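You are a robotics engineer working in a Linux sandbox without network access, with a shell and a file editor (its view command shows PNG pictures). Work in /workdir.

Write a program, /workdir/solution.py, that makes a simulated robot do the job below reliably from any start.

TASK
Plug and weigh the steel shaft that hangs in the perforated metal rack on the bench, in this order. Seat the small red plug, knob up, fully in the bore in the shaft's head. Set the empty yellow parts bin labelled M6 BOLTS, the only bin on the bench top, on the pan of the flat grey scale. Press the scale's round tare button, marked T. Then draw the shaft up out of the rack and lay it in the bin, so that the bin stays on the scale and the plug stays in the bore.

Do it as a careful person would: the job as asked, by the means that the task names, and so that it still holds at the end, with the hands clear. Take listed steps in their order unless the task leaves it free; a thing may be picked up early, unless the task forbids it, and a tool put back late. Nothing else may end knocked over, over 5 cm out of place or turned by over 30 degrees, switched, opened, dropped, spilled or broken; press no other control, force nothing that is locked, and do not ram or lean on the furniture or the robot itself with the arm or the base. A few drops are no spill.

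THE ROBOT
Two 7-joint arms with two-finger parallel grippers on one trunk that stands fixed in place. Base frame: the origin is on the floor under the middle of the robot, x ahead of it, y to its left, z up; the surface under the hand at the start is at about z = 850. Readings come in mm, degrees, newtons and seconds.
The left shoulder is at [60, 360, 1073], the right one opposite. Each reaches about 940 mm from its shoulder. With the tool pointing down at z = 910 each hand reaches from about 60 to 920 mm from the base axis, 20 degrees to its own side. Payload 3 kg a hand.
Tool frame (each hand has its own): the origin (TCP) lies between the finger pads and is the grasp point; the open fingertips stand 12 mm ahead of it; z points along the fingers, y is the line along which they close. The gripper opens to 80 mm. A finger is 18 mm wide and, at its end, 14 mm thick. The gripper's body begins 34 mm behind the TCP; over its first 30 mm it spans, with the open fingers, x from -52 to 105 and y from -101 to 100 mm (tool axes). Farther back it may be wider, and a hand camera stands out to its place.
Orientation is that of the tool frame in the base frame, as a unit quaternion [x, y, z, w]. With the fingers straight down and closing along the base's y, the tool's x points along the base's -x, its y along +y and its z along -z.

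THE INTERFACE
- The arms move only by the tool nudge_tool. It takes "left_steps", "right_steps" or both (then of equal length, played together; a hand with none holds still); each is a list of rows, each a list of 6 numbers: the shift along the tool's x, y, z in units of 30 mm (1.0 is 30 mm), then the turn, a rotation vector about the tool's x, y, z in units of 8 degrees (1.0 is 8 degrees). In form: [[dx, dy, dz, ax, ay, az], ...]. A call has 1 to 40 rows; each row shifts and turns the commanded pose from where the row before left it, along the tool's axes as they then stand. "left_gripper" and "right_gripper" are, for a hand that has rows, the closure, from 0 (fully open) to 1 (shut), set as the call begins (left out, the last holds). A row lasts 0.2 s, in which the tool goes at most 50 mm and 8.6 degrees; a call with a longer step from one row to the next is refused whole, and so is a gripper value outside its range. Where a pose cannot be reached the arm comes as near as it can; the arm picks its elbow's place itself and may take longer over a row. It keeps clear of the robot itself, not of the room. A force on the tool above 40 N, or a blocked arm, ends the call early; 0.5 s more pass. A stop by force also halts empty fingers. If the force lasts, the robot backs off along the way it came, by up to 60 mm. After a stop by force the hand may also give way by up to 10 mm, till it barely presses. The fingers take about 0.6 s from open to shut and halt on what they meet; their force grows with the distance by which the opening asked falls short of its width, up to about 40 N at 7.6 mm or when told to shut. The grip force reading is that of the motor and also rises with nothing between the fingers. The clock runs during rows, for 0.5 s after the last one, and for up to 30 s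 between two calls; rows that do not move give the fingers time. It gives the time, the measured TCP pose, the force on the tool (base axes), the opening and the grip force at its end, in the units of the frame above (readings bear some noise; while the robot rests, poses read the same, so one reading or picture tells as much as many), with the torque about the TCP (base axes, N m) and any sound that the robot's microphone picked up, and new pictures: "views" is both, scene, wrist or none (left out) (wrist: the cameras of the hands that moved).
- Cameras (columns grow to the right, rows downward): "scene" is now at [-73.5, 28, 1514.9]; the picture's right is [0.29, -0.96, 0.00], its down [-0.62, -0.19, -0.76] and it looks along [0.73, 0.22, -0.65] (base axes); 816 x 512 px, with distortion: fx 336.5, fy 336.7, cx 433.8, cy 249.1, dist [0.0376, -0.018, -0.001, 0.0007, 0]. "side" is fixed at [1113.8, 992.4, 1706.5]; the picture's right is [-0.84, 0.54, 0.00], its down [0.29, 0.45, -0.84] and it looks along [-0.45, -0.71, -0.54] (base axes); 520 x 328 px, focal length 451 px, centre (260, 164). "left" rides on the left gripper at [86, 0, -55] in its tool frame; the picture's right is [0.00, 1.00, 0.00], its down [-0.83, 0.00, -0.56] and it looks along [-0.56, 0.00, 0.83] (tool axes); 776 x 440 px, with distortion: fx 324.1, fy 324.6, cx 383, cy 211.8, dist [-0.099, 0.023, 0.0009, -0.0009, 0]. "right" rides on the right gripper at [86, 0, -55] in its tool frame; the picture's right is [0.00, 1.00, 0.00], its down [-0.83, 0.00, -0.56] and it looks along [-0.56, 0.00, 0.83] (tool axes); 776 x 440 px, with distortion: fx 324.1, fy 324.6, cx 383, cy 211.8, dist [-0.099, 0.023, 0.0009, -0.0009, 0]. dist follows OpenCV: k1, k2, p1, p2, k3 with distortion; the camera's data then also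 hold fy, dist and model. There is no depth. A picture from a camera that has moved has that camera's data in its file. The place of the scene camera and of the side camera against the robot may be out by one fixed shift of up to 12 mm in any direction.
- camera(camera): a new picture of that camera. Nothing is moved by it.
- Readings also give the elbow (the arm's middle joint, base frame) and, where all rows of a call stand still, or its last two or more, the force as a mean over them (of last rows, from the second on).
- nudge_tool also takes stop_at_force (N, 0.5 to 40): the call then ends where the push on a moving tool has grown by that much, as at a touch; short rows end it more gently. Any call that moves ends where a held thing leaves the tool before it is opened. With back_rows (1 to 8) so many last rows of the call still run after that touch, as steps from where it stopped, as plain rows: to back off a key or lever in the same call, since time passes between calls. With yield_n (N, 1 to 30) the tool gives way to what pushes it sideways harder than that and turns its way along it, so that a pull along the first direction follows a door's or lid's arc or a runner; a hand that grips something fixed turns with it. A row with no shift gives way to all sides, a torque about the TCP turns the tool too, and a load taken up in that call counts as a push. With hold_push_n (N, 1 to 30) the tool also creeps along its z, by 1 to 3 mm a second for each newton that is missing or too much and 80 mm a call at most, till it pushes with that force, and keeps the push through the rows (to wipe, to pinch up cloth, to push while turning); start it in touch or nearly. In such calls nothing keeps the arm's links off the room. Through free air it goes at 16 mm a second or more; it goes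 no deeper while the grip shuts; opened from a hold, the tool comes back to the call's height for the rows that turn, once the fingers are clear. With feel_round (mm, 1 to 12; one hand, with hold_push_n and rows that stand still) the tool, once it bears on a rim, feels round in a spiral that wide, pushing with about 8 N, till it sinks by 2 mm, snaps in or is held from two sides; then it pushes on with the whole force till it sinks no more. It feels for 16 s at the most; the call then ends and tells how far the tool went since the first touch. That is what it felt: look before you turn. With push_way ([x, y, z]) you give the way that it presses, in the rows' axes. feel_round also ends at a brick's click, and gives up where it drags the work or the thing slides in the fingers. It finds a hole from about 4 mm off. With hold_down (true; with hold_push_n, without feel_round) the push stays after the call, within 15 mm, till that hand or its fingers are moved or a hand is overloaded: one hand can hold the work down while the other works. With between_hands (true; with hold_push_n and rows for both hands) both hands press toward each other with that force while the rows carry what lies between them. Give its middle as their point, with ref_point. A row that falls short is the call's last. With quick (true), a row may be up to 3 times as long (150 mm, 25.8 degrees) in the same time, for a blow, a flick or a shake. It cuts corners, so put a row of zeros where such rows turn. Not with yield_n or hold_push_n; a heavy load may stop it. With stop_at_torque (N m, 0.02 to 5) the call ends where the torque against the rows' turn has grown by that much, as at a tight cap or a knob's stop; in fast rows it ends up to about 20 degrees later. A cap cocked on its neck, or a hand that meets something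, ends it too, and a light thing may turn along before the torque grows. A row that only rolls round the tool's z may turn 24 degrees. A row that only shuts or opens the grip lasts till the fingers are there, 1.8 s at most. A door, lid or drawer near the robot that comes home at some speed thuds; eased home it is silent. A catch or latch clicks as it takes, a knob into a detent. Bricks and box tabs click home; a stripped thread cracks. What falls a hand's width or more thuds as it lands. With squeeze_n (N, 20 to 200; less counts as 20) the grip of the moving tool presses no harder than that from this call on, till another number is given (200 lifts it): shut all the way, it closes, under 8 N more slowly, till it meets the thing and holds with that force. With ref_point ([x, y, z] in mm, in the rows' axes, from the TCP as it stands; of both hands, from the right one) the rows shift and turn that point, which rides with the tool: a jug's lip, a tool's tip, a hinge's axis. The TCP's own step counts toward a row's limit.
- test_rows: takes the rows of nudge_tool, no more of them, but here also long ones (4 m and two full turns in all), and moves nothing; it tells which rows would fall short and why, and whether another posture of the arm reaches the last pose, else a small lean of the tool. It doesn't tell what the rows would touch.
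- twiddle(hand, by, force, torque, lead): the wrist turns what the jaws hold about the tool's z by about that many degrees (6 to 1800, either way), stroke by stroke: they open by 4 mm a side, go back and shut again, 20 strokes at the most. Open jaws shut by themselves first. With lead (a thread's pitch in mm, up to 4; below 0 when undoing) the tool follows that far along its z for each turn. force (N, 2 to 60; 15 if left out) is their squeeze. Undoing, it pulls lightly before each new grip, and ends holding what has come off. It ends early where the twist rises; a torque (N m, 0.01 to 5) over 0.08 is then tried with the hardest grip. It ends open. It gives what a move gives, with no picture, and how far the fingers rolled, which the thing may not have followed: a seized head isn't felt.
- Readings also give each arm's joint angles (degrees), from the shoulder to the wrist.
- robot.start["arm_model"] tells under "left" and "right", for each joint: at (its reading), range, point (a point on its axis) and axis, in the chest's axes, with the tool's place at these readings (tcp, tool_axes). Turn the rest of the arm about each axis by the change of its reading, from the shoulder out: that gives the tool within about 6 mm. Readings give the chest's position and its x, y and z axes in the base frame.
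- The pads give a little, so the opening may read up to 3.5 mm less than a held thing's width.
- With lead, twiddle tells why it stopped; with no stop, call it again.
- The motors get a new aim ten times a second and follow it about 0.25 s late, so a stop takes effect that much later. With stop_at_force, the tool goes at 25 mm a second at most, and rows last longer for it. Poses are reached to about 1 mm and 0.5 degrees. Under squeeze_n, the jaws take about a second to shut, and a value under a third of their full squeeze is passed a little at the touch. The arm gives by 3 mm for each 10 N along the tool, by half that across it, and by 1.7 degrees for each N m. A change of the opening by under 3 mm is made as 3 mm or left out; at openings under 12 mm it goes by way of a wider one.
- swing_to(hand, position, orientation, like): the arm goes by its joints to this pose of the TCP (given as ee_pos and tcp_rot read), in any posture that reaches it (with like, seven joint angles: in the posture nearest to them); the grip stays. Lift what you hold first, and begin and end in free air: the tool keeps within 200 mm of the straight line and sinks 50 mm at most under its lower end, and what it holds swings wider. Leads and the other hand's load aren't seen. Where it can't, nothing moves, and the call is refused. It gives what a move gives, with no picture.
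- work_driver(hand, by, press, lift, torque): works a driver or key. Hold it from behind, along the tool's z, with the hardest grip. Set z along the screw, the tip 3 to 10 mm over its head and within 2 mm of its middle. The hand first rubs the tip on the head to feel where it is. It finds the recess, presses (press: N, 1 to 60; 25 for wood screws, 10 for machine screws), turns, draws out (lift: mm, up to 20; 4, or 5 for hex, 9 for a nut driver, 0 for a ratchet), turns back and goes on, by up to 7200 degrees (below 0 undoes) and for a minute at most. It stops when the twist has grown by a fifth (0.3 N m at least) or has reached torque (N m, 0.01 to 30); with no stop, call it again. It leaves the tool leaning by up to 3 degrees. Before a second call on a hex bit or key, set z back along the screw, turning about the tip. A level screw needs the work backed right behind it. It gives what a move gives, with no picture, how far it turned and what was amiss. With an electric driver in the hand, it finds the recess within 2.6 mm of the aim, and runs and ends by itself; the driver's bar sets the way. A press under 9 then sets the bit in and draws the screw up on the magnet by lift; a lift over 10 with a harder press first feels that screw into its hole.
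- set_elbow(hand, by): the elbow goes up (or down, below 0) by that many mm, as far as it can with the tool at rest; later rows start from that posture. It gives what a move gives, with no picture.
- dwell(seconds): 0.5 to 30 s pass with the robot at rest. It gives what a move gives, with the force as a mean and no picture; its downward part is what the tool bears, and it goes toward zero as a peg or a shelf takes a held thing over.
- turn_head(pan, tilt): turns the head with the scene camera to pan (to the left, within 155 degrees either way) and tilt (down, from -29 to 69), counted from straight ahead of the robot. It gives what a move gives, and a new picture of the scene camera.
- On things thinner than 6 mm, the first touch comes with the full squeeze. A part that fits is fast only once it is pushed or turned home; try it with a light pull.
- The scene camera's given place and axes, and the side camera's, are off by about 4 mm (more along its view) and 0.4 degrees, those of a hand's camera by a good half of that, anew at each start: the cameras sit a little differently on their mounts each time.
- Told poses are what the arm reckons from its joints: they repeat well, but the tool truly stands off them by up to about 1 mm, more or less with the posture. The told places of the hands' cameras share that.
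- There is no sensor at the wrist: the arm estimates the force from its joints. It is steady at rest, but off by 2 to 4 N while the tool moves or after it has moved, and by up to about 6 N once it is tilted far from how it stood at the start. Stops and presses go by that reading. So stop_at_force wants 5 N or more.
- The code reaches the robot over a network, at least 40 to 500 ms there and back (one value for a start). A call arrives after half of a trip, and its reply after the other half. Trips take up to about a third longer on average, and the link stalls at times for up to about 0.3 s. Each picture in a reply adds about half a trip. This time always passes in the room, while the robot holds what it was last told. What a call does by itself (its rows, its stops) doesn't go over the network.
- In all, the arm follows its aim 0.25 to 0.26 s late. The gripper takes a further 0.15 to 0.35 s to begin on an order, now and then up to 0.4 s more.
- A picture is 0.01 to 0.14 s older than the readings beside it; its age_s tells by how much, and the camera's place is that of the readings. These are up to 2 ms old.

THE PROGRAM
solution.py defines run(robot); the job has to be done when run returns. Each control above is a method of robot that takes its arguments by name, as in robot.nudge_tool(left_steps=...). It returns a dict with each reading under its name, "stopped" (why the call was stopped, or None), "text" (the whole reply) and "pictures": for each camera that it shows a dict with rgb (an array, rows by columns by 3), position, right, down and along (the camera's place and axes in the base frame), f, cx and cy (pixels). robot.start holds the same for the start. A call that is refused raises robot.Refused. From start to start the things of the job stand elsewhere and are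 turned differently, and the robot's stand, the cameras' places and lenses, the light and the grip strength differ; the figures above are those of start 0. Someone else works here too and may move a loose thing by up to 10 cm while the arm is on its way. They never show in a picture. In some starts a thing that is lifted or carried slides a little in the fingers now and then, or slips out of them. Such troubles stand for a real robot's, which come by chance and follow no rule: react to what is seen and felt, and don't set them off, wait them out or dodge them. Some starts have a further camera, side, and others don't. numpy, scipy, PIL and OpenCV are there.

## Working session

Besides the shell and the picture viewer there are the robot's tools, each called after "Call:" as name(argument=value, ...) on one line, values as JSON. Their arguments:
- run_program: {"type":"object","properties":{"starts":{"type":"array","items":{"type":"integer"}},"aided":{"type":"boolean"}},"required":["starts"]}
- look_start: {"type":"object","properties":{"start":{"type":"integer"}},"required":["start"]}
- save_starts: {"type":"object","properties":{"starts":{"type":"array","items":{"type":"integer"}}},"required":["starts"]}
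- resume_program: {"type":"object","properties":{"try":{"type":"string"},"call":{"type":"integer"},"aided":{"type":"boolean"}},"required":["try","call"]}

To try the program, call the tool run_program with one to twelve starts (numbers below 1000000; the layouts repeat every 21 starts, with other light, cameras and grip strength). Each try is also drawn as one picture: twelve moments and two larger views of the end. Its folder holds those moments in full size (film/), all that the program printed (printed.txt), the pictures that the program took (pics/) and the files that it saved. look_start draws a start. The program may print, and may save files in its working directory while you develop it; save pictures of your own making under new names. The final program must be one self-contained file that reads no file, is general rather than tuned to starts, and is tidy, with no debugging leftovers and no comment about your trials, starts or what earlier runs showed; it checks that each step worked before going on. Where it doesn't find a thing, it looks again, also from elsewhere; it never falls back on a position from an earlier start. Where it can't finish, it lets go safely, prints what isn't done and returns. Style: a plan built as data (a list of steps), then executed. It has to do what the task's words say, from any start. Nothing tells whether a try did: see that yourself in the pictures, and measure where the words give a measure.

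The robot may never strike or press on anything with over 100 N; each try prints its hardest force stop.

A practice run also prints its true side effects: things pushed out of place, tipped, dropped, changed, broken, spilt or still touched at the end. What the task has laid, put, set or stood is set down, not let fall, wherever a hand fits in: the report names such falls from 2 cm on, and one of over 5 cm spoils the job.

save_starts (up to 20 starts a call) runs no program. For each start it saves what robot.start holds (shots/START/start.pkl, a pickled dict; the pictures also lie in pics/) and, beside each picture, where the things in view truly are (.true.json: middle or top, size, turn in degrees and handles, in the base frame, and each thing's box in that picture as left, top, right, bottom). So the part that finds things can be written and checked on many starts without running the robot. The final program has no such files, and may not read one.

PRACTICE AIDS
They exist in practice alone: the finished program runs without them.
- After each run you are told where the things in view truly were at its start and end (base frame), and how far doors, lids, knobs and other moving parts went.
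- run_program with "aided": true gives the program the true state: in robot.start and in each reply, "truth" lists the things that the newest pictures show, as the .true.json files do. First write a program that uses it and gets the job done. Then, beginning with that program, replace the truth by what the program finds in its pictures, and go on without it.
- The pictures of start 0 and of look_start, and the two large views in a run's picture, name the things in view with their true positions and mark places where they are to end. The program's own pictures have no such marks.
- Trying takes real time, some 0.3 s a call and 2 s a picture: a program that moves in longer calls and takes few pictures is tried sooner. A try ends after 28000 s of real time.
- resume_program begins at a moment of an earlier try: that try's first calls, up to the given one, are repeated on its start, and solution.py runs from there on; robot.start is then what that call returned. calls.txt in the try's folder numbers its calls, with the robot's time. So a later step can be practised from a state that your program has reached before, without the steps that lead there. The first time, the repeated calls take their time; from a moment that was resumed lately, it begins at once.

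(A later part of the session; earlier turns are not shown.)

```bash
cd /workdir; ls; ls dev runs; cat dev/base.py; cat kin.py; cat cam.py
```

```text
cam.py
dev
kin.py
last.sh
lay.py
mont.py
pics
runs
shots
solution.py
start0
summ.py
v
dev:
base.py
e1.py
e2.py
e3.py
e4.py
e5.py
e6.py
e7.py

runs:
003_start0
004_start0
005_start0
006_start0
006_start2
007_start0
008_start0
009_start0
010_start0
011_start21
import math
import numpy as np
import cv2
from scipy.spatial.transform import Rotation as Rot

DOWN = np.array([[-1.,0,0],[0,1,0],[0,0,-1]])
def rot(axis, deg):
    a=np.asarray(axis,float); return Rot.from_rotvec(a/np.linalg.norm(a)*math.radians(deg)).as_matrix()
X,Y,Z=np.eye(3)
CAM_AT=np.array([86.,0,-55]); CAM_ALONG=np.array([-0.561,0,0.828])
class B:
    def __init__(s, robot):
        s.r=robot; s.last=robot.start; s.truth={}
        s.take(robot.start)
    def take(s,r):
        s.last={**s.last,**r}
        for t in (r.get('truth') or []):
            if isinstance(t,dict): s.truth[t['name']]=t
        return r
    def pose(s,h):
        return np.array(s.last[h+'_ee_pos'],float), Rot.from_quat(s.last[h+'_tcp_rot']).as_matrix()
    def rows(s,p0,R0,way,step=45,turn=8):
        out=[]
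        for p1,R1 in way:
            p1=np.asarray(p1,float)
            w=Rot.from_matrix(R0.T@R1).as_rotvec()
            n=max(1,math.ceil(np.linalg.norm(p1-p0)/step),math.ceil(math.degrees(np.linalg.norm(w))/turn))
            for i in range(n):
                Ri=R0@Rot.from_rotvec(w*i/n).as_matrix()
                out.append([*(Ri.T@(p1-p0)/n/30),*(np.degrees(w)/n/8)])
            p0,R0=p1,R1
        return [[float(v) for v in r] for r in out]
    def go(s,h,*way,step=45,turn=8,grip=None,show=True,**kw):
        p,R=s.pose(h)
        rows=s.rows(p,R,way,step,turn)
        while rows:
            a={h+'_steps':rows[:40]}; rows=rows[40:]
            if grip is not None: a[h+'_gripper']=grip
            k=dict(kw)
            if rows: k.pop('views',None)
            r=s.take(s.r.nudge_tool(**a,**k))
            if r['stopped']: break
        p,R=s.pose(h)
        if show: print(h,'t=%.1f'%r['clock'],'at',p,'err',np.round(p-way[-1][0],1),'ang %.1f'%math.degrees(Rot.from_matrix(R.T@way[-1][1]).magnitude()),'F',r[h+'_force'],'M',r[h+'_moment'],'gap',r[h+'_finger_gap'],'gf',r[h+'_grasp_force'],'J',r[h+'_joint angles'],'stop',r['stopped'])
        return r
    def hold(s,h,n=4,grip=None,**kw):
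        a={h+'_steps':[[0]*6]*n}
        if grip is not None: a[h+'_gripper']=grip
        r=s.take(s.r.nudge_tool(**a,**kw))
        print(h,'hold t=%.1f'%r['clock'],'at',r[h+'_ee_pos'],'F',r[h+'_force'],'M',r[h+'_moment'],'gap',r[h+'_finger_gap'],'gf',r[h+'_grasp_force'],'stop',r['stopped'])
        return r
    def view(s,h,target,R,dist,**kw):
        p=np.asarray(target,float)-R@(CAM_AT+CAM_ALONG*dist)
        return s.go(h,(p,R),views='wrist',**kw)
def tool(az,tilt,spin=0):
    return rot(Z,az)@rot(Y,-tilt)@DOWN@rot(Z,spin)
SH={'left':np.array([60,360,1073.]),'right':np.array([60,-360,1073.])}
def azim(h,p):
    d=np.asarray(p)-SH[h]; return math.degrees(math.atan2(d[1],d[0]))
def T(b,*ns):
    for n in ns:
        n={'plug':'red bore plug','shaft':'steel shaft','bin':'yellow parts bin','scale':'kitchen scale'}.get(n,n)
        t=b.truth[n]; print('     TRUE',n,t.get('centre'),t.get('yaw'),t.get('tilt'),t.get('foot_top_z'),t.get('now',''))
import math, pickle, numpy as np
from scipy.spatial.transform import Rotation as Rot
exec(open('dev/base.py').read())
def axis_rot(a,t):
    x,y,z=a; c,s=math.cos(t),math.sin(t); k=1-c
    return np.array([[c+x*x*k,x*y*k-z*s,x*z*k+y*s],[y*x*k+z*s,c+y*y*k,y*z*k-x*s],[z*x*k-y*s,z*y*k+x*s,c+z*z*k]])
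class Arm:
    def __init__(s,start,h):
        m=start['arm_model'][h]; c=np.array(start['chest position'])
        s.q0=np.radians(m['at']); s.lo,s.hi=np.radians(m['range']).T
        s.pt=np.array(m['point'])+c; a=np.array(m['axis']); s.ax=a/np.linalg.norm(a,axis=1)[:,None]
        s.tcp=np.array(m['tcp'])+c; s.R0=Rot.from_matrix(np.array(m['tool_axes']).T).as_matrix()
    def fk(s,q):
        R=np.eye(3); t=np.zeros(3); P=np.zeros((7,3)); A=np.zeros((7,3))
        for i in range(7):
            P[i]=R@s.pt[i]+t; A[i]=R@s.ax[i]
            R=R@axis_rot(s.ax[i],q[i]-s.q0[i]); t=P[i]-R@s.pt[i]
        return R@s.tcp+t,R@s.R0,P,A
    def step(s,q,p,R,W=None,it=8,L=300,pull=0,rest=None):
        for k in range(it):
            p0,R0,P,A=s.fk(q)
            e=np.r_[(p-p0)/L,Rot.from_matrix(R@R0.T).as_rotvec()]
            if np.abs(e).max()<3e-4 and k: break
            J=np.r_[np.cross(A,p0-P).T/L,A.T]
            Wi=np.ones(7) if W is None else W
            Jp=(J*Wi).T@np.linalg.inv((J*Wi)@J.T+1e-4*np.eye(6))
            dq=Jp@e
            if pull and k==0: dq+=(np.eye(7)-Jp@J)@(rest-q)*pull
            dq*=min(1,0.3/max(np.abs(dq).max(),1e-9))
            q=np.clip(q+dq,s.lo,s.hi)
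        return q,np.linalg.norm(e[:3])*L+np.degrees(np.linalg.norm(e[3:]))
    def follow(s,q,way,step=45,turn=8,**kw):
        p0,R0,_,_=s.fk(q); out=[]
        for p1,R1 in way:
            p1=np.asarray(p1,float); w=Rot.from_matrix(R0.T@R1).as_rotvec()
            n=max(1,math.ceil(np.linalg.norm(p1-p0)/step),math.ceil(math.degrees(np.linalg.norm(w))/turn))
            for i in range(1,n+1):
                q,e=s.step(q,p0+(p1-p0)*i/n,R0@Rot.from_rotvec(w*i/n).as_matrix(),**kw); out.append((q,e))
            p0,R0=p1,R1
        return out
if __name__=='__main__':
    np.set_printoptions(precision=1,suppress=True)
    st=pickle.load(open('shots/0/start.pkl','rb'))
    L=Arm(st,'left'); Rr=Arm(st,'right')
    plug=np.array([637,-281,884.]); R=tool(azim('left',plug),28); R2=tool(azim('left',[800,182,0]),28)
    segs=[([([450,130,1100.],DOWN)],[9.6,-18.7,19.4,133.3,6.6,64.7,25.1]),([([450,130,1100.],tool(90,0))],[-3.3,-20.5,31,132.9,11.4,65.6,111.5]),([([450,130,1100.],DOWN)],[10.1,-18.5,18.9,133,6.6,64.7,25.1]),
      ([([630.7,-274,972],R)],[33.3,53.2,23.2,64.6,-26.7,38.3,12.4]),([(plug,R)],[35.7,63.1,20.4,59.1,-27.6,33.4,12.6]),([(plug+[0,0,40],R),([600,-100,1110],R2),([770,182,1102],R2)],[6.7,18.6,8.3,98.5,-4.7,35.1,3.4])]
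    segs2=[([([500,-200,1150.],tool(60,30))],[18.7,-27.3,-3.8,141.9,26.7,46.3,-60.5]),([([430,-106,1200],tool(90,56))],[38,-32.7,-16.1,142.7,52.9,56,-93.2]),([([500,-200,1150.],tool(60,30)),([400,-520,1200.],DOWN)],[-15.1,-33.4,-8,131.9,-3.9,81.3,-21.3])]
    segs3=[([([400,-520,1200.],DOWN)],[-6.2,-34.6,-14.7,131.7,-8.1,82,-17.2])]
    for A,sg in ((L,segs),(Rr,segs2),(Rr,segs3)):
        q=A.q0
        for way,J in sg:
            q=A.follow(q,way)[-1][0]; print(np.degrees(q),np.array(J)); q=np.radians(J)
import json, numpy as np, cv2
class Cam:
    def __init__(s,f):
        d=json.load(open(f+'.json')); s.d=d
        s.img=cv2.imread(f+'.png')
        s.p=np.array(d['position']); R=np.array([d['right'],d['down'],d['along']]); u,_,vt=np.linalg.svd(R); s.R=u@vt
        s.K=np.array([[d['f'],0,d['cx']],[0,d.get('fy',d['f']),d['cy']],[0,0,1]]); s.D=np.array(d.get('dist',[0]*5),float)
    def proj(s,P):
        P=np.asarray(P,float).reshape(-1,3); q=(P-s.p)@s.R.T
        return cv2.projectPoints(q,np.zeros(3),np.zeros(3),s.K,s.D)[0].reshape(-1,2)
    def ray(s,uv):
        n=cv2.undistortPointsIter(np.asarray(uv,float).reshape(-1,1,2),s.K,s.D,None,None,(3,30,1e-9)).reshape(-1,2)
        return np.c_[n,np.ones(len(n))]@s.R
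    def plane(s,uv,z,ax=2):
        r=s.ray(uv); return s.p+r*((z-s.p[ax])/r[:,ax])[:,None]
    def rect(s,o,u,v,w,h,res):
        a,b=np.meshgrid(np.arange(0,w,res),np.arange(0,h,res))
        P=np.asarray(o,float)+a[...,None]*np.asarray(u,float)+b[...,None]*np.asarray(v,float)
        m=s.proj(P).reshape(*a.shape,2).astype(np.float32)
        return cv2.remap(s.img,m[...,0],m[...,1],cv2.INTER_CUBIC)
def tri(rays):
    A=np.zeros((3,3));b=np.zeros(3)
    for p,d in rays:
        d=d/np.linalg.norm(d); M=np.eye(3)-np.outer(d,d); A+=M; b+=M@p
    return np.linalg.solve(A,b)
def crop(f,x0,y0,x1,y1,k):
    im=cv2.imread(f)[y0:y1,x0:x1]; im=cv2.resize(im,None,fx=k,fy=k,interpolation=cv2.INTER_CUBIC)
    for x in range((x0+9)//10*10,x1,10):
        cv2.line(im,(int((x-x0+.5)*k),0),(int((x-x0+.5)*k),5),(0,255,0)); 
        if x%20==0: cv2.putText(im,str(x),(int((x-x0)*k)-10,16),0,.35,(0,255,0))
    for y in range((y0+9)//10*10,y1,10):
        cv2.line(im,(0,int((y-y0+.5)*k)),(5,int((y-y0+.5)*k)),(0,255,0)); cv2.putText(im,str(y),(7,int((y-y0+.5)*k)+4),0,.35,(0,255,0))
    return im
```

```bash
cd /workdir; cat dev/e7.py; cat lay.py; cat last.sh mont.py; cat shots/0/pics/000_scene.true.json | head -150
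```

```text
def run(robot):
    b=B(robot); h='left'
    b.take(robot.turn_head(pan=0,tilt=42))
    sh=np.array([800,182,1038.]); pan=np.array([623,-30,868.])
    b.go('right',([400,-520,1200.],DOWN),show=False)
    for k in range(4):
        plug=np.array(b.truth['red bore plug']['centre']); plug[2]=850
        R=tool(azim(h,plug),25); g=plug+[0,0,36]
        if k==0: b.go(h,([520,-100,1100],R),show=False)
        b.go(h,(g+[0,0,30],R),grip=0.5,show=False); b.hold(h,10,views='wrist')
        plug=np.array(b.truth['red bore plug']['centre']); plug[2]=850; g=plug+[0,0,36]
        b.go(h,(g+[0,0,30],R),(g,R),step=10,stop_at_force=8,show=False)
        b.hold(h,6,grip=1)
        R=tool(azim(h,sh),25); t=sh+[0,0,36]
        r=b.go(h,(g+[0,0,50],R),([650,0,1050],R),(t+[-40,0,10],R),(t+[0,0,6],R),step=45)
        if r[h+'_finger_gap']>5: break
    b.go(h,(t+[0,0,-20],R),step=5,stop_at_force=15); T(b,'plug','shaft')
    b.hold(h,6,hold_push_n=25,push_way=list(R.T@[0,0,-1])); T(b,'plug','shaft')
    p,_=b.pose(h)
    b.go(h,(p+[0,0,3],R),step=2); b.hold(h,3); T(b,'plug','shaft')
    b.go(h,(p+[0,0,8],R),step=2); b.hold(h,3); T(b,'plug','shaft')
    b.go(h,(t+[0,0,-20],R),step=5,stop_at_force=15); T(b,'plug','shaft')
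    b.hold(h,5,grip=0.5)
    b.go(h,(t+[-20,0,40],R),step=15,show=False)
    loc=np.array([73.5,5,87-16.]); g2=pan+rot(Z,180)@loc; R2=tool(-90,0)
    b.go(h,([620,250,1150],tool(-50,0)),show=False)
    for k in range(5):
        t=b.truth['yellow parts bin']; c=np.array(t['centre']); c[2]=850; yaw=t['yaw']; g=c+rot(Z,yaw)@loc; R=tool(yaw-270,0)
        b.go(h,(g+[0,0,50],R),grip=0.5,show=False,views='both')
        t=b.truth['yellow parts bin']; c=np.array(t['centre']); c[2]=850; yaw=t['yaw']; g=c+rot(Z,yaw)@loc; R=tool(yaw-270,0)
        b.go(h,(g+[0,0,40],R),(g,R),step=15,stop_at_force=8,show=False)
        b.hold(h,5,grip=1)
        r=b.go(h,(g+[-10,0,35],R),(g2+[0,0,15],R2),step=30); T(b,'bin')
        if r[h+'_finger_gap']>1.5 and not r['stopped']: break
    b.go(h,(g2+[0,0,-6],R2),step=5,stop_at_force=6); T(b,'bin')
    b.hold(h,4,grip=0.6)
    b.go(h,(g2+[0,0,80],R2),step=25,views='both',show=False); T(b,'bin')
    sh=np.array([800,182,1020.]); az0=azim(h,sh)+30; R0=tool(az0,60,180)
    b.go(h,([520,250,1200],tool(-90,0)),([600,160,1200],tool(az0,0,180)),(sh-R0[:,2]*70+[0,0,30],R0),grip=0,views='both')
    pan=np.array([623,-30,868.])
    sh=np.array([800,182,1020.]); az0=azim(h,sh)+30; R0=tool(az0,60,180)
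    b.go(h,(sh-R0[:,2]*30,R0),(sh-R0[:,2]*3,R0),step=15,stop_at_force=8)
    b.hold(h,6,grip=1,views='wrist'); T(b,'shaft','plug')
    g=sh-R0[:,2]*3
    b.go(h,(g+[0,0,20],R0),step=10); b.hold(h,4); T(b,'shaft','plug')
    b.go(h,(g+[0,0,150],R0),step=25,views='both'); T(b,'shaft','plug')
    off=g-np.array([800,182,858.])
    tip=pan+[0,-85,3+22]
    lip=1; az1=90
    def at(s,tip):
        M=rot(X,-lip*90*s)@rot(Z,s*(az1-az0)); return (tip+M@off,M@R0)
    b.go(h,(g+[-130,-60,150],R0),at(0,tip+[0,0,110]),step=35,views='both'); T(b,'shaft','plug','bin')
    b.go(h,at(0.0,tip),step=30); T(b,'shaft','plug','bin')
    for s in (0.3,0.6,0.8):
        b.go(h,at(s-.15,tip),at(s,tip),step=20,turn=6,views='both'); T(b,'shaft','plug','bin')
    for s in (0.85,0.88,0.91,0.93,0.95):
        r=b.go(h,at(s,tip+[0,0,-8]),step=5,turn=2,stop_at_force=8,views='both' if s in(0.88,0.93) else 'none'); T(b,'shaft','plug','bin')
    print(r['text'])
import json,glob
from kin import *
def truth(i):
    T={}
    for f in glob.glob(f'shots/{i}/pics/*.true.json'):
        for t in json.load(open(f))['things']: T[t['name']]=t
    return T
def wrap(a): return (a+180)%360-180
st=pickle.load(open('shots/0/start.pkl','rb'))
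ARM={h:Arm(st,h) for h in('left','right')}
def margin(A,qs):
    Q=np.degrees([q for q,e in qs]); e=max(e for q,e in qs)
    lo=np.degrees(A.lo).copy(); lo[3]=27
    m=np.minimum(Q-lo,np.degrees(A.hi)-Q).min(0)
    return (m.min() if e<1 else -e),m.argmin()+1,np.abs(np.diff(Q,axis=0)).max()
if __name__=='__main__':
  seen=set()
  for i in range(21):
    T=truth(i); sh=np.array(T['steel shaft']['centre']); sh[2]=1020; pan=np.array(T['kitchen scale pan']['top'])
    if tuple(sh) in seen: continue
    seen.add(tuple(sh)); res=[]
    for h in ARM:
        A=ARM[h]; sg=1 if h=='left' else -1
        if np.linalg.norm((sh-SH[h])[:2])>950: continue
        q0=A.follow(A.q0,[([420,sg*400,1200],DOWN)])[-1][0]
        for spin in (0,180):
          for daz in (-60,-30,0,30,60):
            az0=azim(h,sh)+daz; t=60
            if abs(az0)>75: continue
            R0=tool(az0,t,spin)
            # rotate the long way that the last joint allows
            pre=[([sh[0]-200,sh[1],1200],tool(az0,0,0))] if spin==0 else [([420,sg*400,1200],tool(azim(h,sh)+daz/2-sg*90,0)),([sh[0]-200,sh[1],1200],tool(az0,0,180))]
            q1=A.follow(q0,pre+[(sh-R0[:,2]*70+[0,0,30],R0)],step=80,turn=15)
            q2=A.follow(q1[-1][0],[(sh,R0),(sh+[0,0,150],R0)],step=60)
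            if margin(A,q2)[0]<0: continue
            for lip in (1,-1):
                az1=90*lip; tip=pan+[0,-lip*80,15]
                way=[(tip+[0,0,130+162],R0)]
                for s in np.linspace(0,1,7):
                    Rt=rot(X,-lip*90*s); R=Rt@rot(Z,s*wrap(az1-az0))@R0
                    way.append((tip+Rt@[0,0,162],R))
                q3=A.follow(q2[-1][0],way,step=60,turn=10)
                m=margin(A,q2+q3)
                res.append((round(m[0]),h[0],spin,daz,lip,f'J{m[1]}',round(m[2])))
    res.sort(reverse=True); print(i,sh[:2]); 
    for lip in (1,-1): print('     ',[r for r in res if r[4]==lip][:4])
D=$(ls -d runs/*|tail -${1:-1}|head -1); echo $D; grep -v -E '^(left_|right_|chest|head|clock|(left|right) joints)' $D/printed.txt | sed -E 's/ J \[[^]]*\]//; s/ stop None//' | cut -c1-${2:-230}; ls $D/pics/ | grep png | tr '\n' ' '
import sys, cv2, numpy as np
def mont(files, out, cols, scale=1.0):
    ims=[cv2.imread(f) for f in files]
    h=max(i.shape[0] for i in ims); w=max(i.shape[1] for i in ims)
    rows=(len(ims)+cols-1)//cols
    M=np.zeros((rows*h,cols*w,3),np.uint8)
    for k,(i,f) in enumerate(zip(ims,files)):
        i=i.copy(); cv2.putText(i,f[-40:],(3,12),0,0.45,(0,255,0),1)
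        M[k//cols*h:k//cols*h+i.shape[0],k%cols*w:k%cols*w+i.shape[1]]=i
    if scale!=1: M=cv2.resize(M,None,fx=scale,fy=scale,interpolation=cv2.INTER_AREA if scale<1 else cv2.INTER_CUBIC)
    cv2.imwrite(out,M)
if __name__=='__main__':
    mont(sys.argv[4:],sys.argv[1],int(sys.argv[2]),float(sys.argv[3]))
{"time_s": 0.0, "things": [{"name": "red bore plug", "centre": [637.0, -281.0, 867.0], "size": [34.0, 34.0, 34.0], "yaw": -26.0, "tilt": 0, "foot_top_z": [850.0, 884.0], "box": [626, 287, 642, 302]}, {"name": "shaft bore at A4", "top": [800.0, 182.0, 999.0], "size": [28.0, 28.0], "yaw": -90.0}, {"name": "yellow parts bin", "centre": [603.0, 329.0, 893.0], "size": [150.0, 243.0, 87.0], "yaw": 172.0, "tilt": 0, "foot_top_z": [850.0, 937.0], "box": [349, 215, 452, 289]}, {"name": "kitchen scale pan", "top": [623.0, -30.0, 868.0], "size": [146.0, 140.0], "yaw": -90.0}, {"name": "kitchen scale tare button", "centre": [519.0, -85.0, 869.0], "handles": [[519.0, -85.0, 871.0]], "moves": "slides", "axis": [0.0, 0.0, -1.0], "now": -0.0, "shut_open": [0.0, 2.0], "box": [547, 306, 555, 313]}, {"name": "steel shaft", "centre": [800.0, 182.0, 948.0], "size": [47.0, 47.0, 180.0], "yaw": -16.0, "tilt": 0, "foot_top_z": [858.0, 1038.0], "box": [462, 173, 480, 224]}, {"name": "kitchen scale", "centre": [605.0, -30.0, 859.0], "size": [170.0, 220.0, 18.0], "yaw": -90.0, "tilt": 0, "foot_top_z": [850.0, 868.0], "box": [492, 250, 564, 320]}]}
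```

View /workdir/runs/011_start21/film.png

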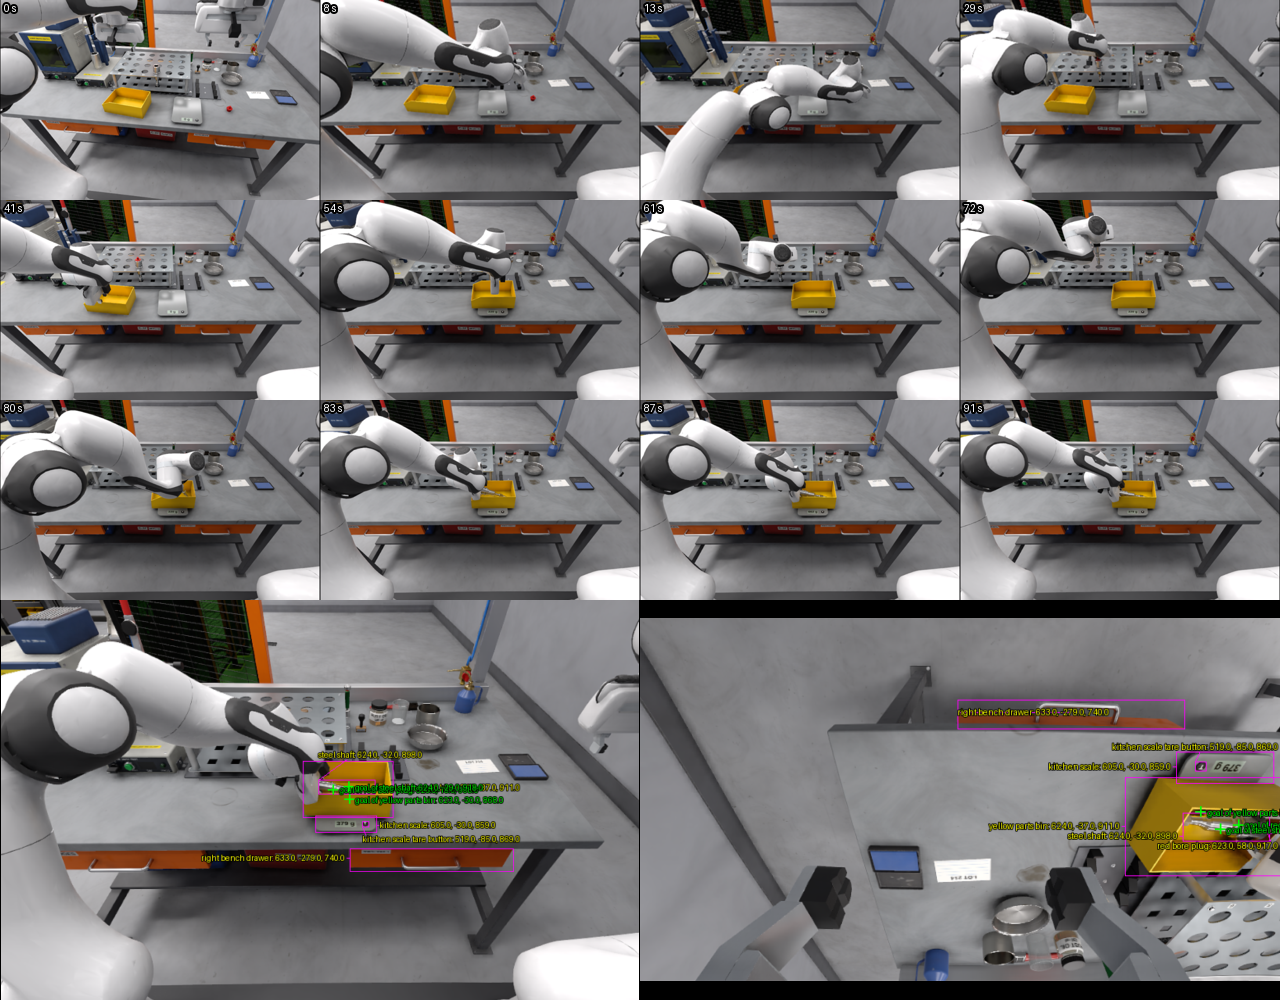

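```bash
cd /workdir; ./last.sh 1 200 | tail -70; python mont.py v/m.png 2 1 shots/0/pics/000_scene.png shots/1/pics/000_scene.png shots/4/pics/000_scene.png shots/11/pics/000_scene.png
```

```text
     TRUE steel shaft [800.0, 182.0, 948.0] -16.0 0 [858.0, 1038.0] 
left t=30.3 at [ 800.   181.4 1057.8] err [-0.4  0.1 -8. ] ang 0.3 F [2.4, 1.1, 9.0] M [-0.25, 0.22, -0.22] gap 10.7 gf 45.1
left hold t=31.6 at [800.0, 181.4, 1057.8] F [2.3, 1.1, 9.0] M [-0.21, 0.25, -0.22] gap 10.7 gf 44.9
     TRUE red bore plug [800.0, 182.0, 1039.0] 10.0 0 [1022.0, 1056.0] 
     TRUE steel shaft [800.0, 182.0, 948.0] -16.0 0 [858.0, 1038.0] 
left t=32.5 at [ 800.2  181.4 1057.7] err [ 0.2 -0.6  3.7] ang 0.3 F [1.2, 0.4, 13.2] M [-0.3, 0.35, -0.1] gap 10.7 gf 44.9
     TRUE red bore plug [801.0, 182.0, 1039.0] 10.0 0 [1022.0, 1056.0] 
     TRUE steel shaft [800.0, 182.0, 948.0] -16.0 0 [858.0, 1038.0] 
left hold t=35.1 at [801.2, 181.5, 1057.5] F [1.6, 1.5, 1.0] M [-0.39, 0.34, -0.13] gap 39.9 gf 0.1
left hold t=45.7 at [529.5, 335.4, 921.2] F [1.0, -0.4, 1.3] M [-0.05, 0.21, -0.07] gap 2.9 gf 45.1
left t=49.4 at [550.  -34.4 953.8] err [ 0.5  0.6 -0.2] ang 0.4 F [0.5, 1.4, -0.9] M [-0.43, 0.46, -0.01] gap 2.9 gf 44.9
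     TRUE yellow parts bin [623.0, -31.0, 925.0] -180.0 1 [880.0, 970.0] 
left t=51.3 at [549.5 -35.4 939.1] err [ 0.  -0.4  6.1] ang 0.3 F [1.3, 1.3, -0.4] M [-0.39, 0.63, -0.1] gap 2.9 gf 44.8 stop stopped in row 5 (left hand): the force on the tool changed by as much as 
     TRUE yellow parts bin [623.0, -32.0, 911.0] -180.0 0 [868.0, 955.0] 
left hold t=53.0 at [549.5, -35.4, 939.1] F [1.5, 1.3, 0.8] M [-0.52, 0.46, -0.1] gap 31.9 gf 0.1
     TRUE yellow parts bin [623.0, -32.0, 911.0] -180.0 0 [868.0, 955.0] 
left t=60.6 at [ 743.6  165.3 1085.4] err [1.7 0.5 0.4] ang 0.2 F [2.0, -0.2, 1.7] M [-0.16, 0.43, 0.08] gap 80.0 gf 0.0
left t=65.0 at [ 796.3  181.3 1021.3] err [-1.2  0.  -0.2] ang 0.4 F [0.7, -1.7, 2.0] M [-0.36, 0.31, 0.32] gap 80.0 gf 0.1
left hold t=67.5 at [796.4, 181.0, 1021.5] F [1.1, -2.0, 1.9] M [-0.35, 0.25, 0.27] gap 43.5 gf 44.6
     TRUE steel shaft [800.0, 182.0, 948.0] -16.0 0 [858.0, 1038.0] 
     TRUE red bore plug [800.0, 182.0, 1039.0] 10.0 0 [1022.0, 1056.0] 
left t=69.0 at [ 797.5  180.9 1041.1] err [-0.  -0.4 -0.4] ang 0.4 F [0.9, 0.0, -8.8] M [-0.21, 0.41, -0.09] gap 43.5 gf 45.1
left hold t=70.5 at [798.0, 181.5, 1040.9] F [1.2, 0.9, -8.0] M [-0.31, 0.32, 0.01] gap 43.5 gf 44.6
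     TRUE steel shaft [802.0, 183.0, 968.0] -16.0 0 [877.0, 1058.0] 
     TRUE red bore plug [802.0, 183.0, 1059.0] 10.0 0 [1042.0, 1076.0] 
left t=72.4 at [ 797.   181.6 1171.7] err [-0.5  0.3  0.2] ang 0.3 F [1.3, -0.6, -8.0] M [-0.15, 0.29, 0.11] gap 43.5 gf 45.5
     TRUE steel shaft [801.0, 182.0, 1098.0] -16.0 0 [1008.0, 1188.0] 
     TRUE red bore plug [801.0, 183.0, 1190.0] 11.0 0 [1172.0, 1207.0] 
left t=75.7 at [ 620.7 -115.3 1166.5] err [0.2 0.4 0. ] ang 0.3 F [2.5, 1.1, -7.0] M [-0.25, 0.41, 0.12] gap 43.3 gf 44.1
     TRUE steel shaft [624.0, -114.0, 1091.0] -18.0 0 [1001.0, 1182.0] 
     TRUE red bore plug [625.0, -114.0, 1183.0] 8.0 0 [1166.0, 1200.0] 
     TRUE yellow parts bin [623.0, -32.0, 911.0] -180.0 0 [868.0, 955.0] 
left t=77.6 at [ 620.1 -117.  1056.7] err [-0.4 -1.3  0.2] ang 0.3 F [1.6, -0.5, -9.3] M [-0.09, 0.16, 0.14] gap 43.3 gf 44.0
     TRUE steel shaft [624.0, -116.0, 982.0] -19.0 0 [891.0, 1072.0] 
     TRUE red bore plug [624.0, -116.0, 1073.0] 8.0 0 [1056.0, 1090.0] 
     TRUE yellow parts bin [623.0, -32.0, 911.0] -180.0 0 [868.0, 955.0] 
left t=79.5 at [ 621.9  -42.2 1039.5] err [0.9 0.  0.1] ang 0.5 F [2.9, -0.3, -6.1] M [-0.16, 0.36, 0.23] gap 43.0 gf 43.4
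     TRUE steel shaft [623.0, -77.0, 969.0] -1.0 28 [878.0, 1060.0] 
     TRUE red bore plug [626.0, -34.0, 1050.0] 23.0 28 [1024.0, 1076.0] 
     TRUE yellow parts bin [623.0, -32.0, 911.0] -180.0 0 [868.0, 955.0] 
left t=81.6 at [621.   15.6 989.8] err [-0.7 -0.3 -1.1] ang 0.2 F [1.8, 2.1, -7.5] M [-0.09, 0.44, 0.03] gap 42.4 gf 40.7
     TRUE steel shaft [624.0, -45.0, 940.0] 15.0 53 [861.0, 1018.0] 
     TRUE red bore plug [623.0, 28.0, 995.0] 36.0 53 [965.0, 1024.0] 
     TRUE yellow parts bin [623.0, -32.0, 911.0] -180.0 0 [868.0, 955.0] 
left t=83.3 at [622.6  40.2 947.1] err [0.3 0.5 1.2] ang 0.8 F [2.7, -0.2, -6.4] M [0.02, 0.52, -0.16] gap 43.3 gf 43.7
     TRUE steel shaft [626.0, -31.0, 913.0] 18.0 67 [848.0, 978.0] 
     TRUE red bore plug [623.0, 53.0, 948.0] 40.0 67 [920.0, 976.0] 
     TRUE yellow parts bin [623.0, -32.0, 911.0] -180.0 0 [868.0, 955.0] 
left t=85.3 at [622.   42.9 925.9] err [-0.5 -0.5  0.3] ang 1.0 F [2.1, 0.1, -2.1] M [-0.46, 0.34, 0.28] gap 43.3 gf 43.3
     TRUE steel shaft [624.0, -32.0, 901.0] 13.0 75 [846.0, 957.0] 
     TRUE red bore plug [623.0, 57.0, 925.0] 33.0 75 [899.0, 951.0] 
     TRUE yellow parts bin [621.0, -36.0, 911.0] 179.0 0 [868.0, 955.0] 
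left t=86.6 at [621.7  44.3 923.9] err [-0.9 -0.8  5.7] ang 1.3 F [2.6, 1.1, -2.8] M [-0.53, 0.4, 0.09] gap 43.0 gf 43.8 stop stopped in row 2 (left hand): the force on the tool changed by as much as 
     TRUE steel shaft [623.0, -31.0, 900.0] 13.0 76 [846.0, 955.0] 
     TRUE red bore plug [623.0, 58.0, 923.0] 34.0 76 [897.0, 948.0] 
     TRUE yellow parts bin [621.0, -36.0, 911.0] 179.0 0 [868.0, 955.0] 
left t=88.2 at [622.3  44.4 921.3] err [-0.4 -2.1 10.7] ang 2.6 F [2.0, 0.5, -8.8] M [-0.45, 0.35, -0.07] gap 43.3 gf 43.7 stop stopped in row 3 (left hand): the force on the tool changed by as much a
     TRUE steel shaft [623.0, -31.0, 899.0] 13.0 77 [846.0, 952.0] 
     TRUE red bore plug [623.0, 58.0, 920.0] 34.0 77 [895.0, 945.0] 
     TRUE yellow parts bin [622.0, -36.0, 911.0] 179.0 0 [868.0, 955.0] 
left t=89.4 at [621.8  44.9 919.8] err [-1.  -2.3 14.3] ang 2.9 F [3.3, 1.2, -6.7] M [-0.26, 0.3, -0.13] gap 43.0 gf 43.6 stop stopped in row 3 (left hand): the force on the tool changed by as much as
     TRUE steel shaft [623.0, -31.0, 898.0] 13.0 77 [846.0, 951.0] 
     TRUE red bore plug [622.0, 58.0, 918.0] 35.0 77 [894.0, 943.0] 
     TRUE yellow parts bin [623.0, -37.0, 911.0] 178.0 0 [868.0, 955.0] 
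left t=90.9 at [622.6  44.7 918.6] err [-0.2 -3.1 18.2] ang 3.0 F [2.3, 2.1, -7.2] M [-0.19, 0.38, -0.04] gap 43.3 gf 44.1 stop stopped in row 3 (left hand): the force on the tool changed by as much a
     TRUE steel shaft [624.0, -32.0, 897.0] 13.0 78 [846.0, 949.0] 
     TRUE red bore plug [623.0, 58.0, 917.0] 35.0 78 [892.0, 941.0] 
     TRUE yellow parts bin [624.0, -37.0, 911.0] 178.0 0 [868.0, 955.0] 
stopped in row 3 (left hand): the force on the tool changed by as much as was asked; the commanded pose now lies on the row's line, as far along as the tool got
000_left.png 000_right.png 000_scene.png 000_side.png 001_scene.png 006_left.png 024_left.png 024_scene.png 031_left.png 031_scene.png 032_left.png 032_scene.png 034_left.png 038_left.png 038_scene.png 039_left.png 039_scene.png 041_left.png 041_scene.png 042_left.png 042_scene.png 043_left.png 043_scene.png 045_left.png 045_scene.png 047_left.png 047_scene.png 
```

View /workdir/v/m.png

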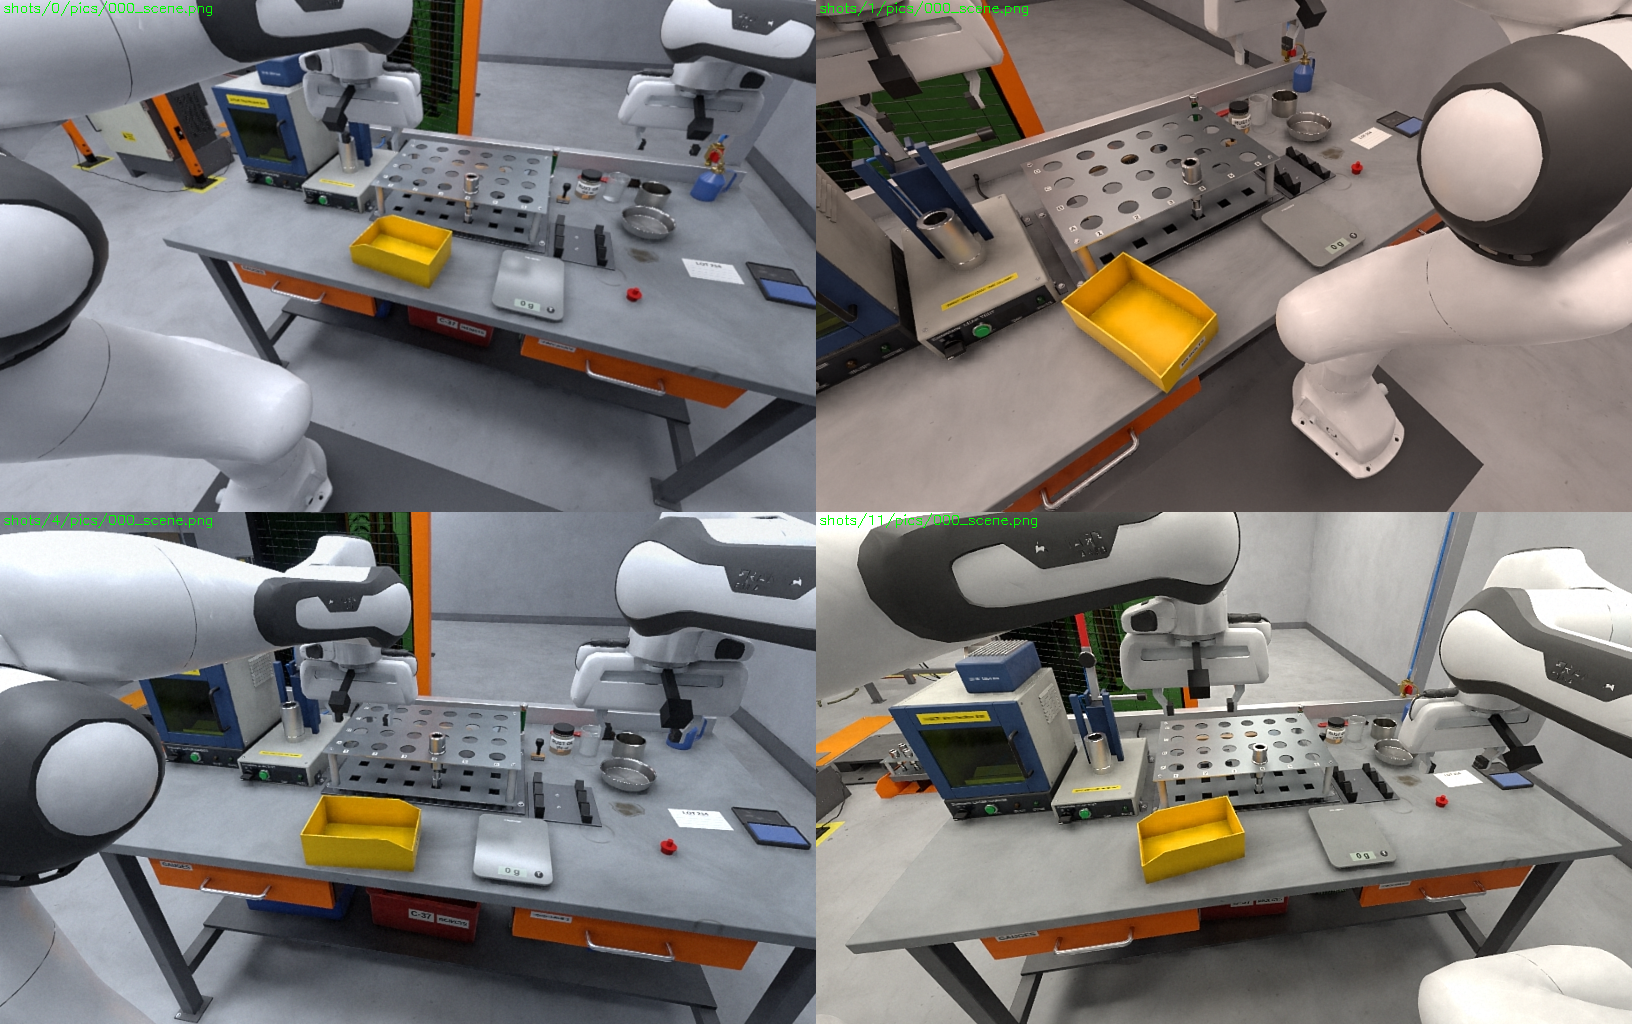

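```bash
cd /workdir; D=runs/011_start21/pics; python mont.py v/m.png 2 1 $D/031_left.png $D/032_left.png $D/034_left.png $D/038_left.png $D/042_left.png $D/047_left.png; python -c "
import cv2
a=cv2.imread('$D/047_scene.png')[130:300,330:560]; b=cv2.imread('$D/043_scene.png')[130:300,330:560]
import numpy as np
cv2.imwrite('v/m2.png',cv2.resize(np.hstack([b,a]),None,fx=3.4,fy=3.4,interpolation=cv2.INTER_CUBIC))"
```

```text
(no output)
```

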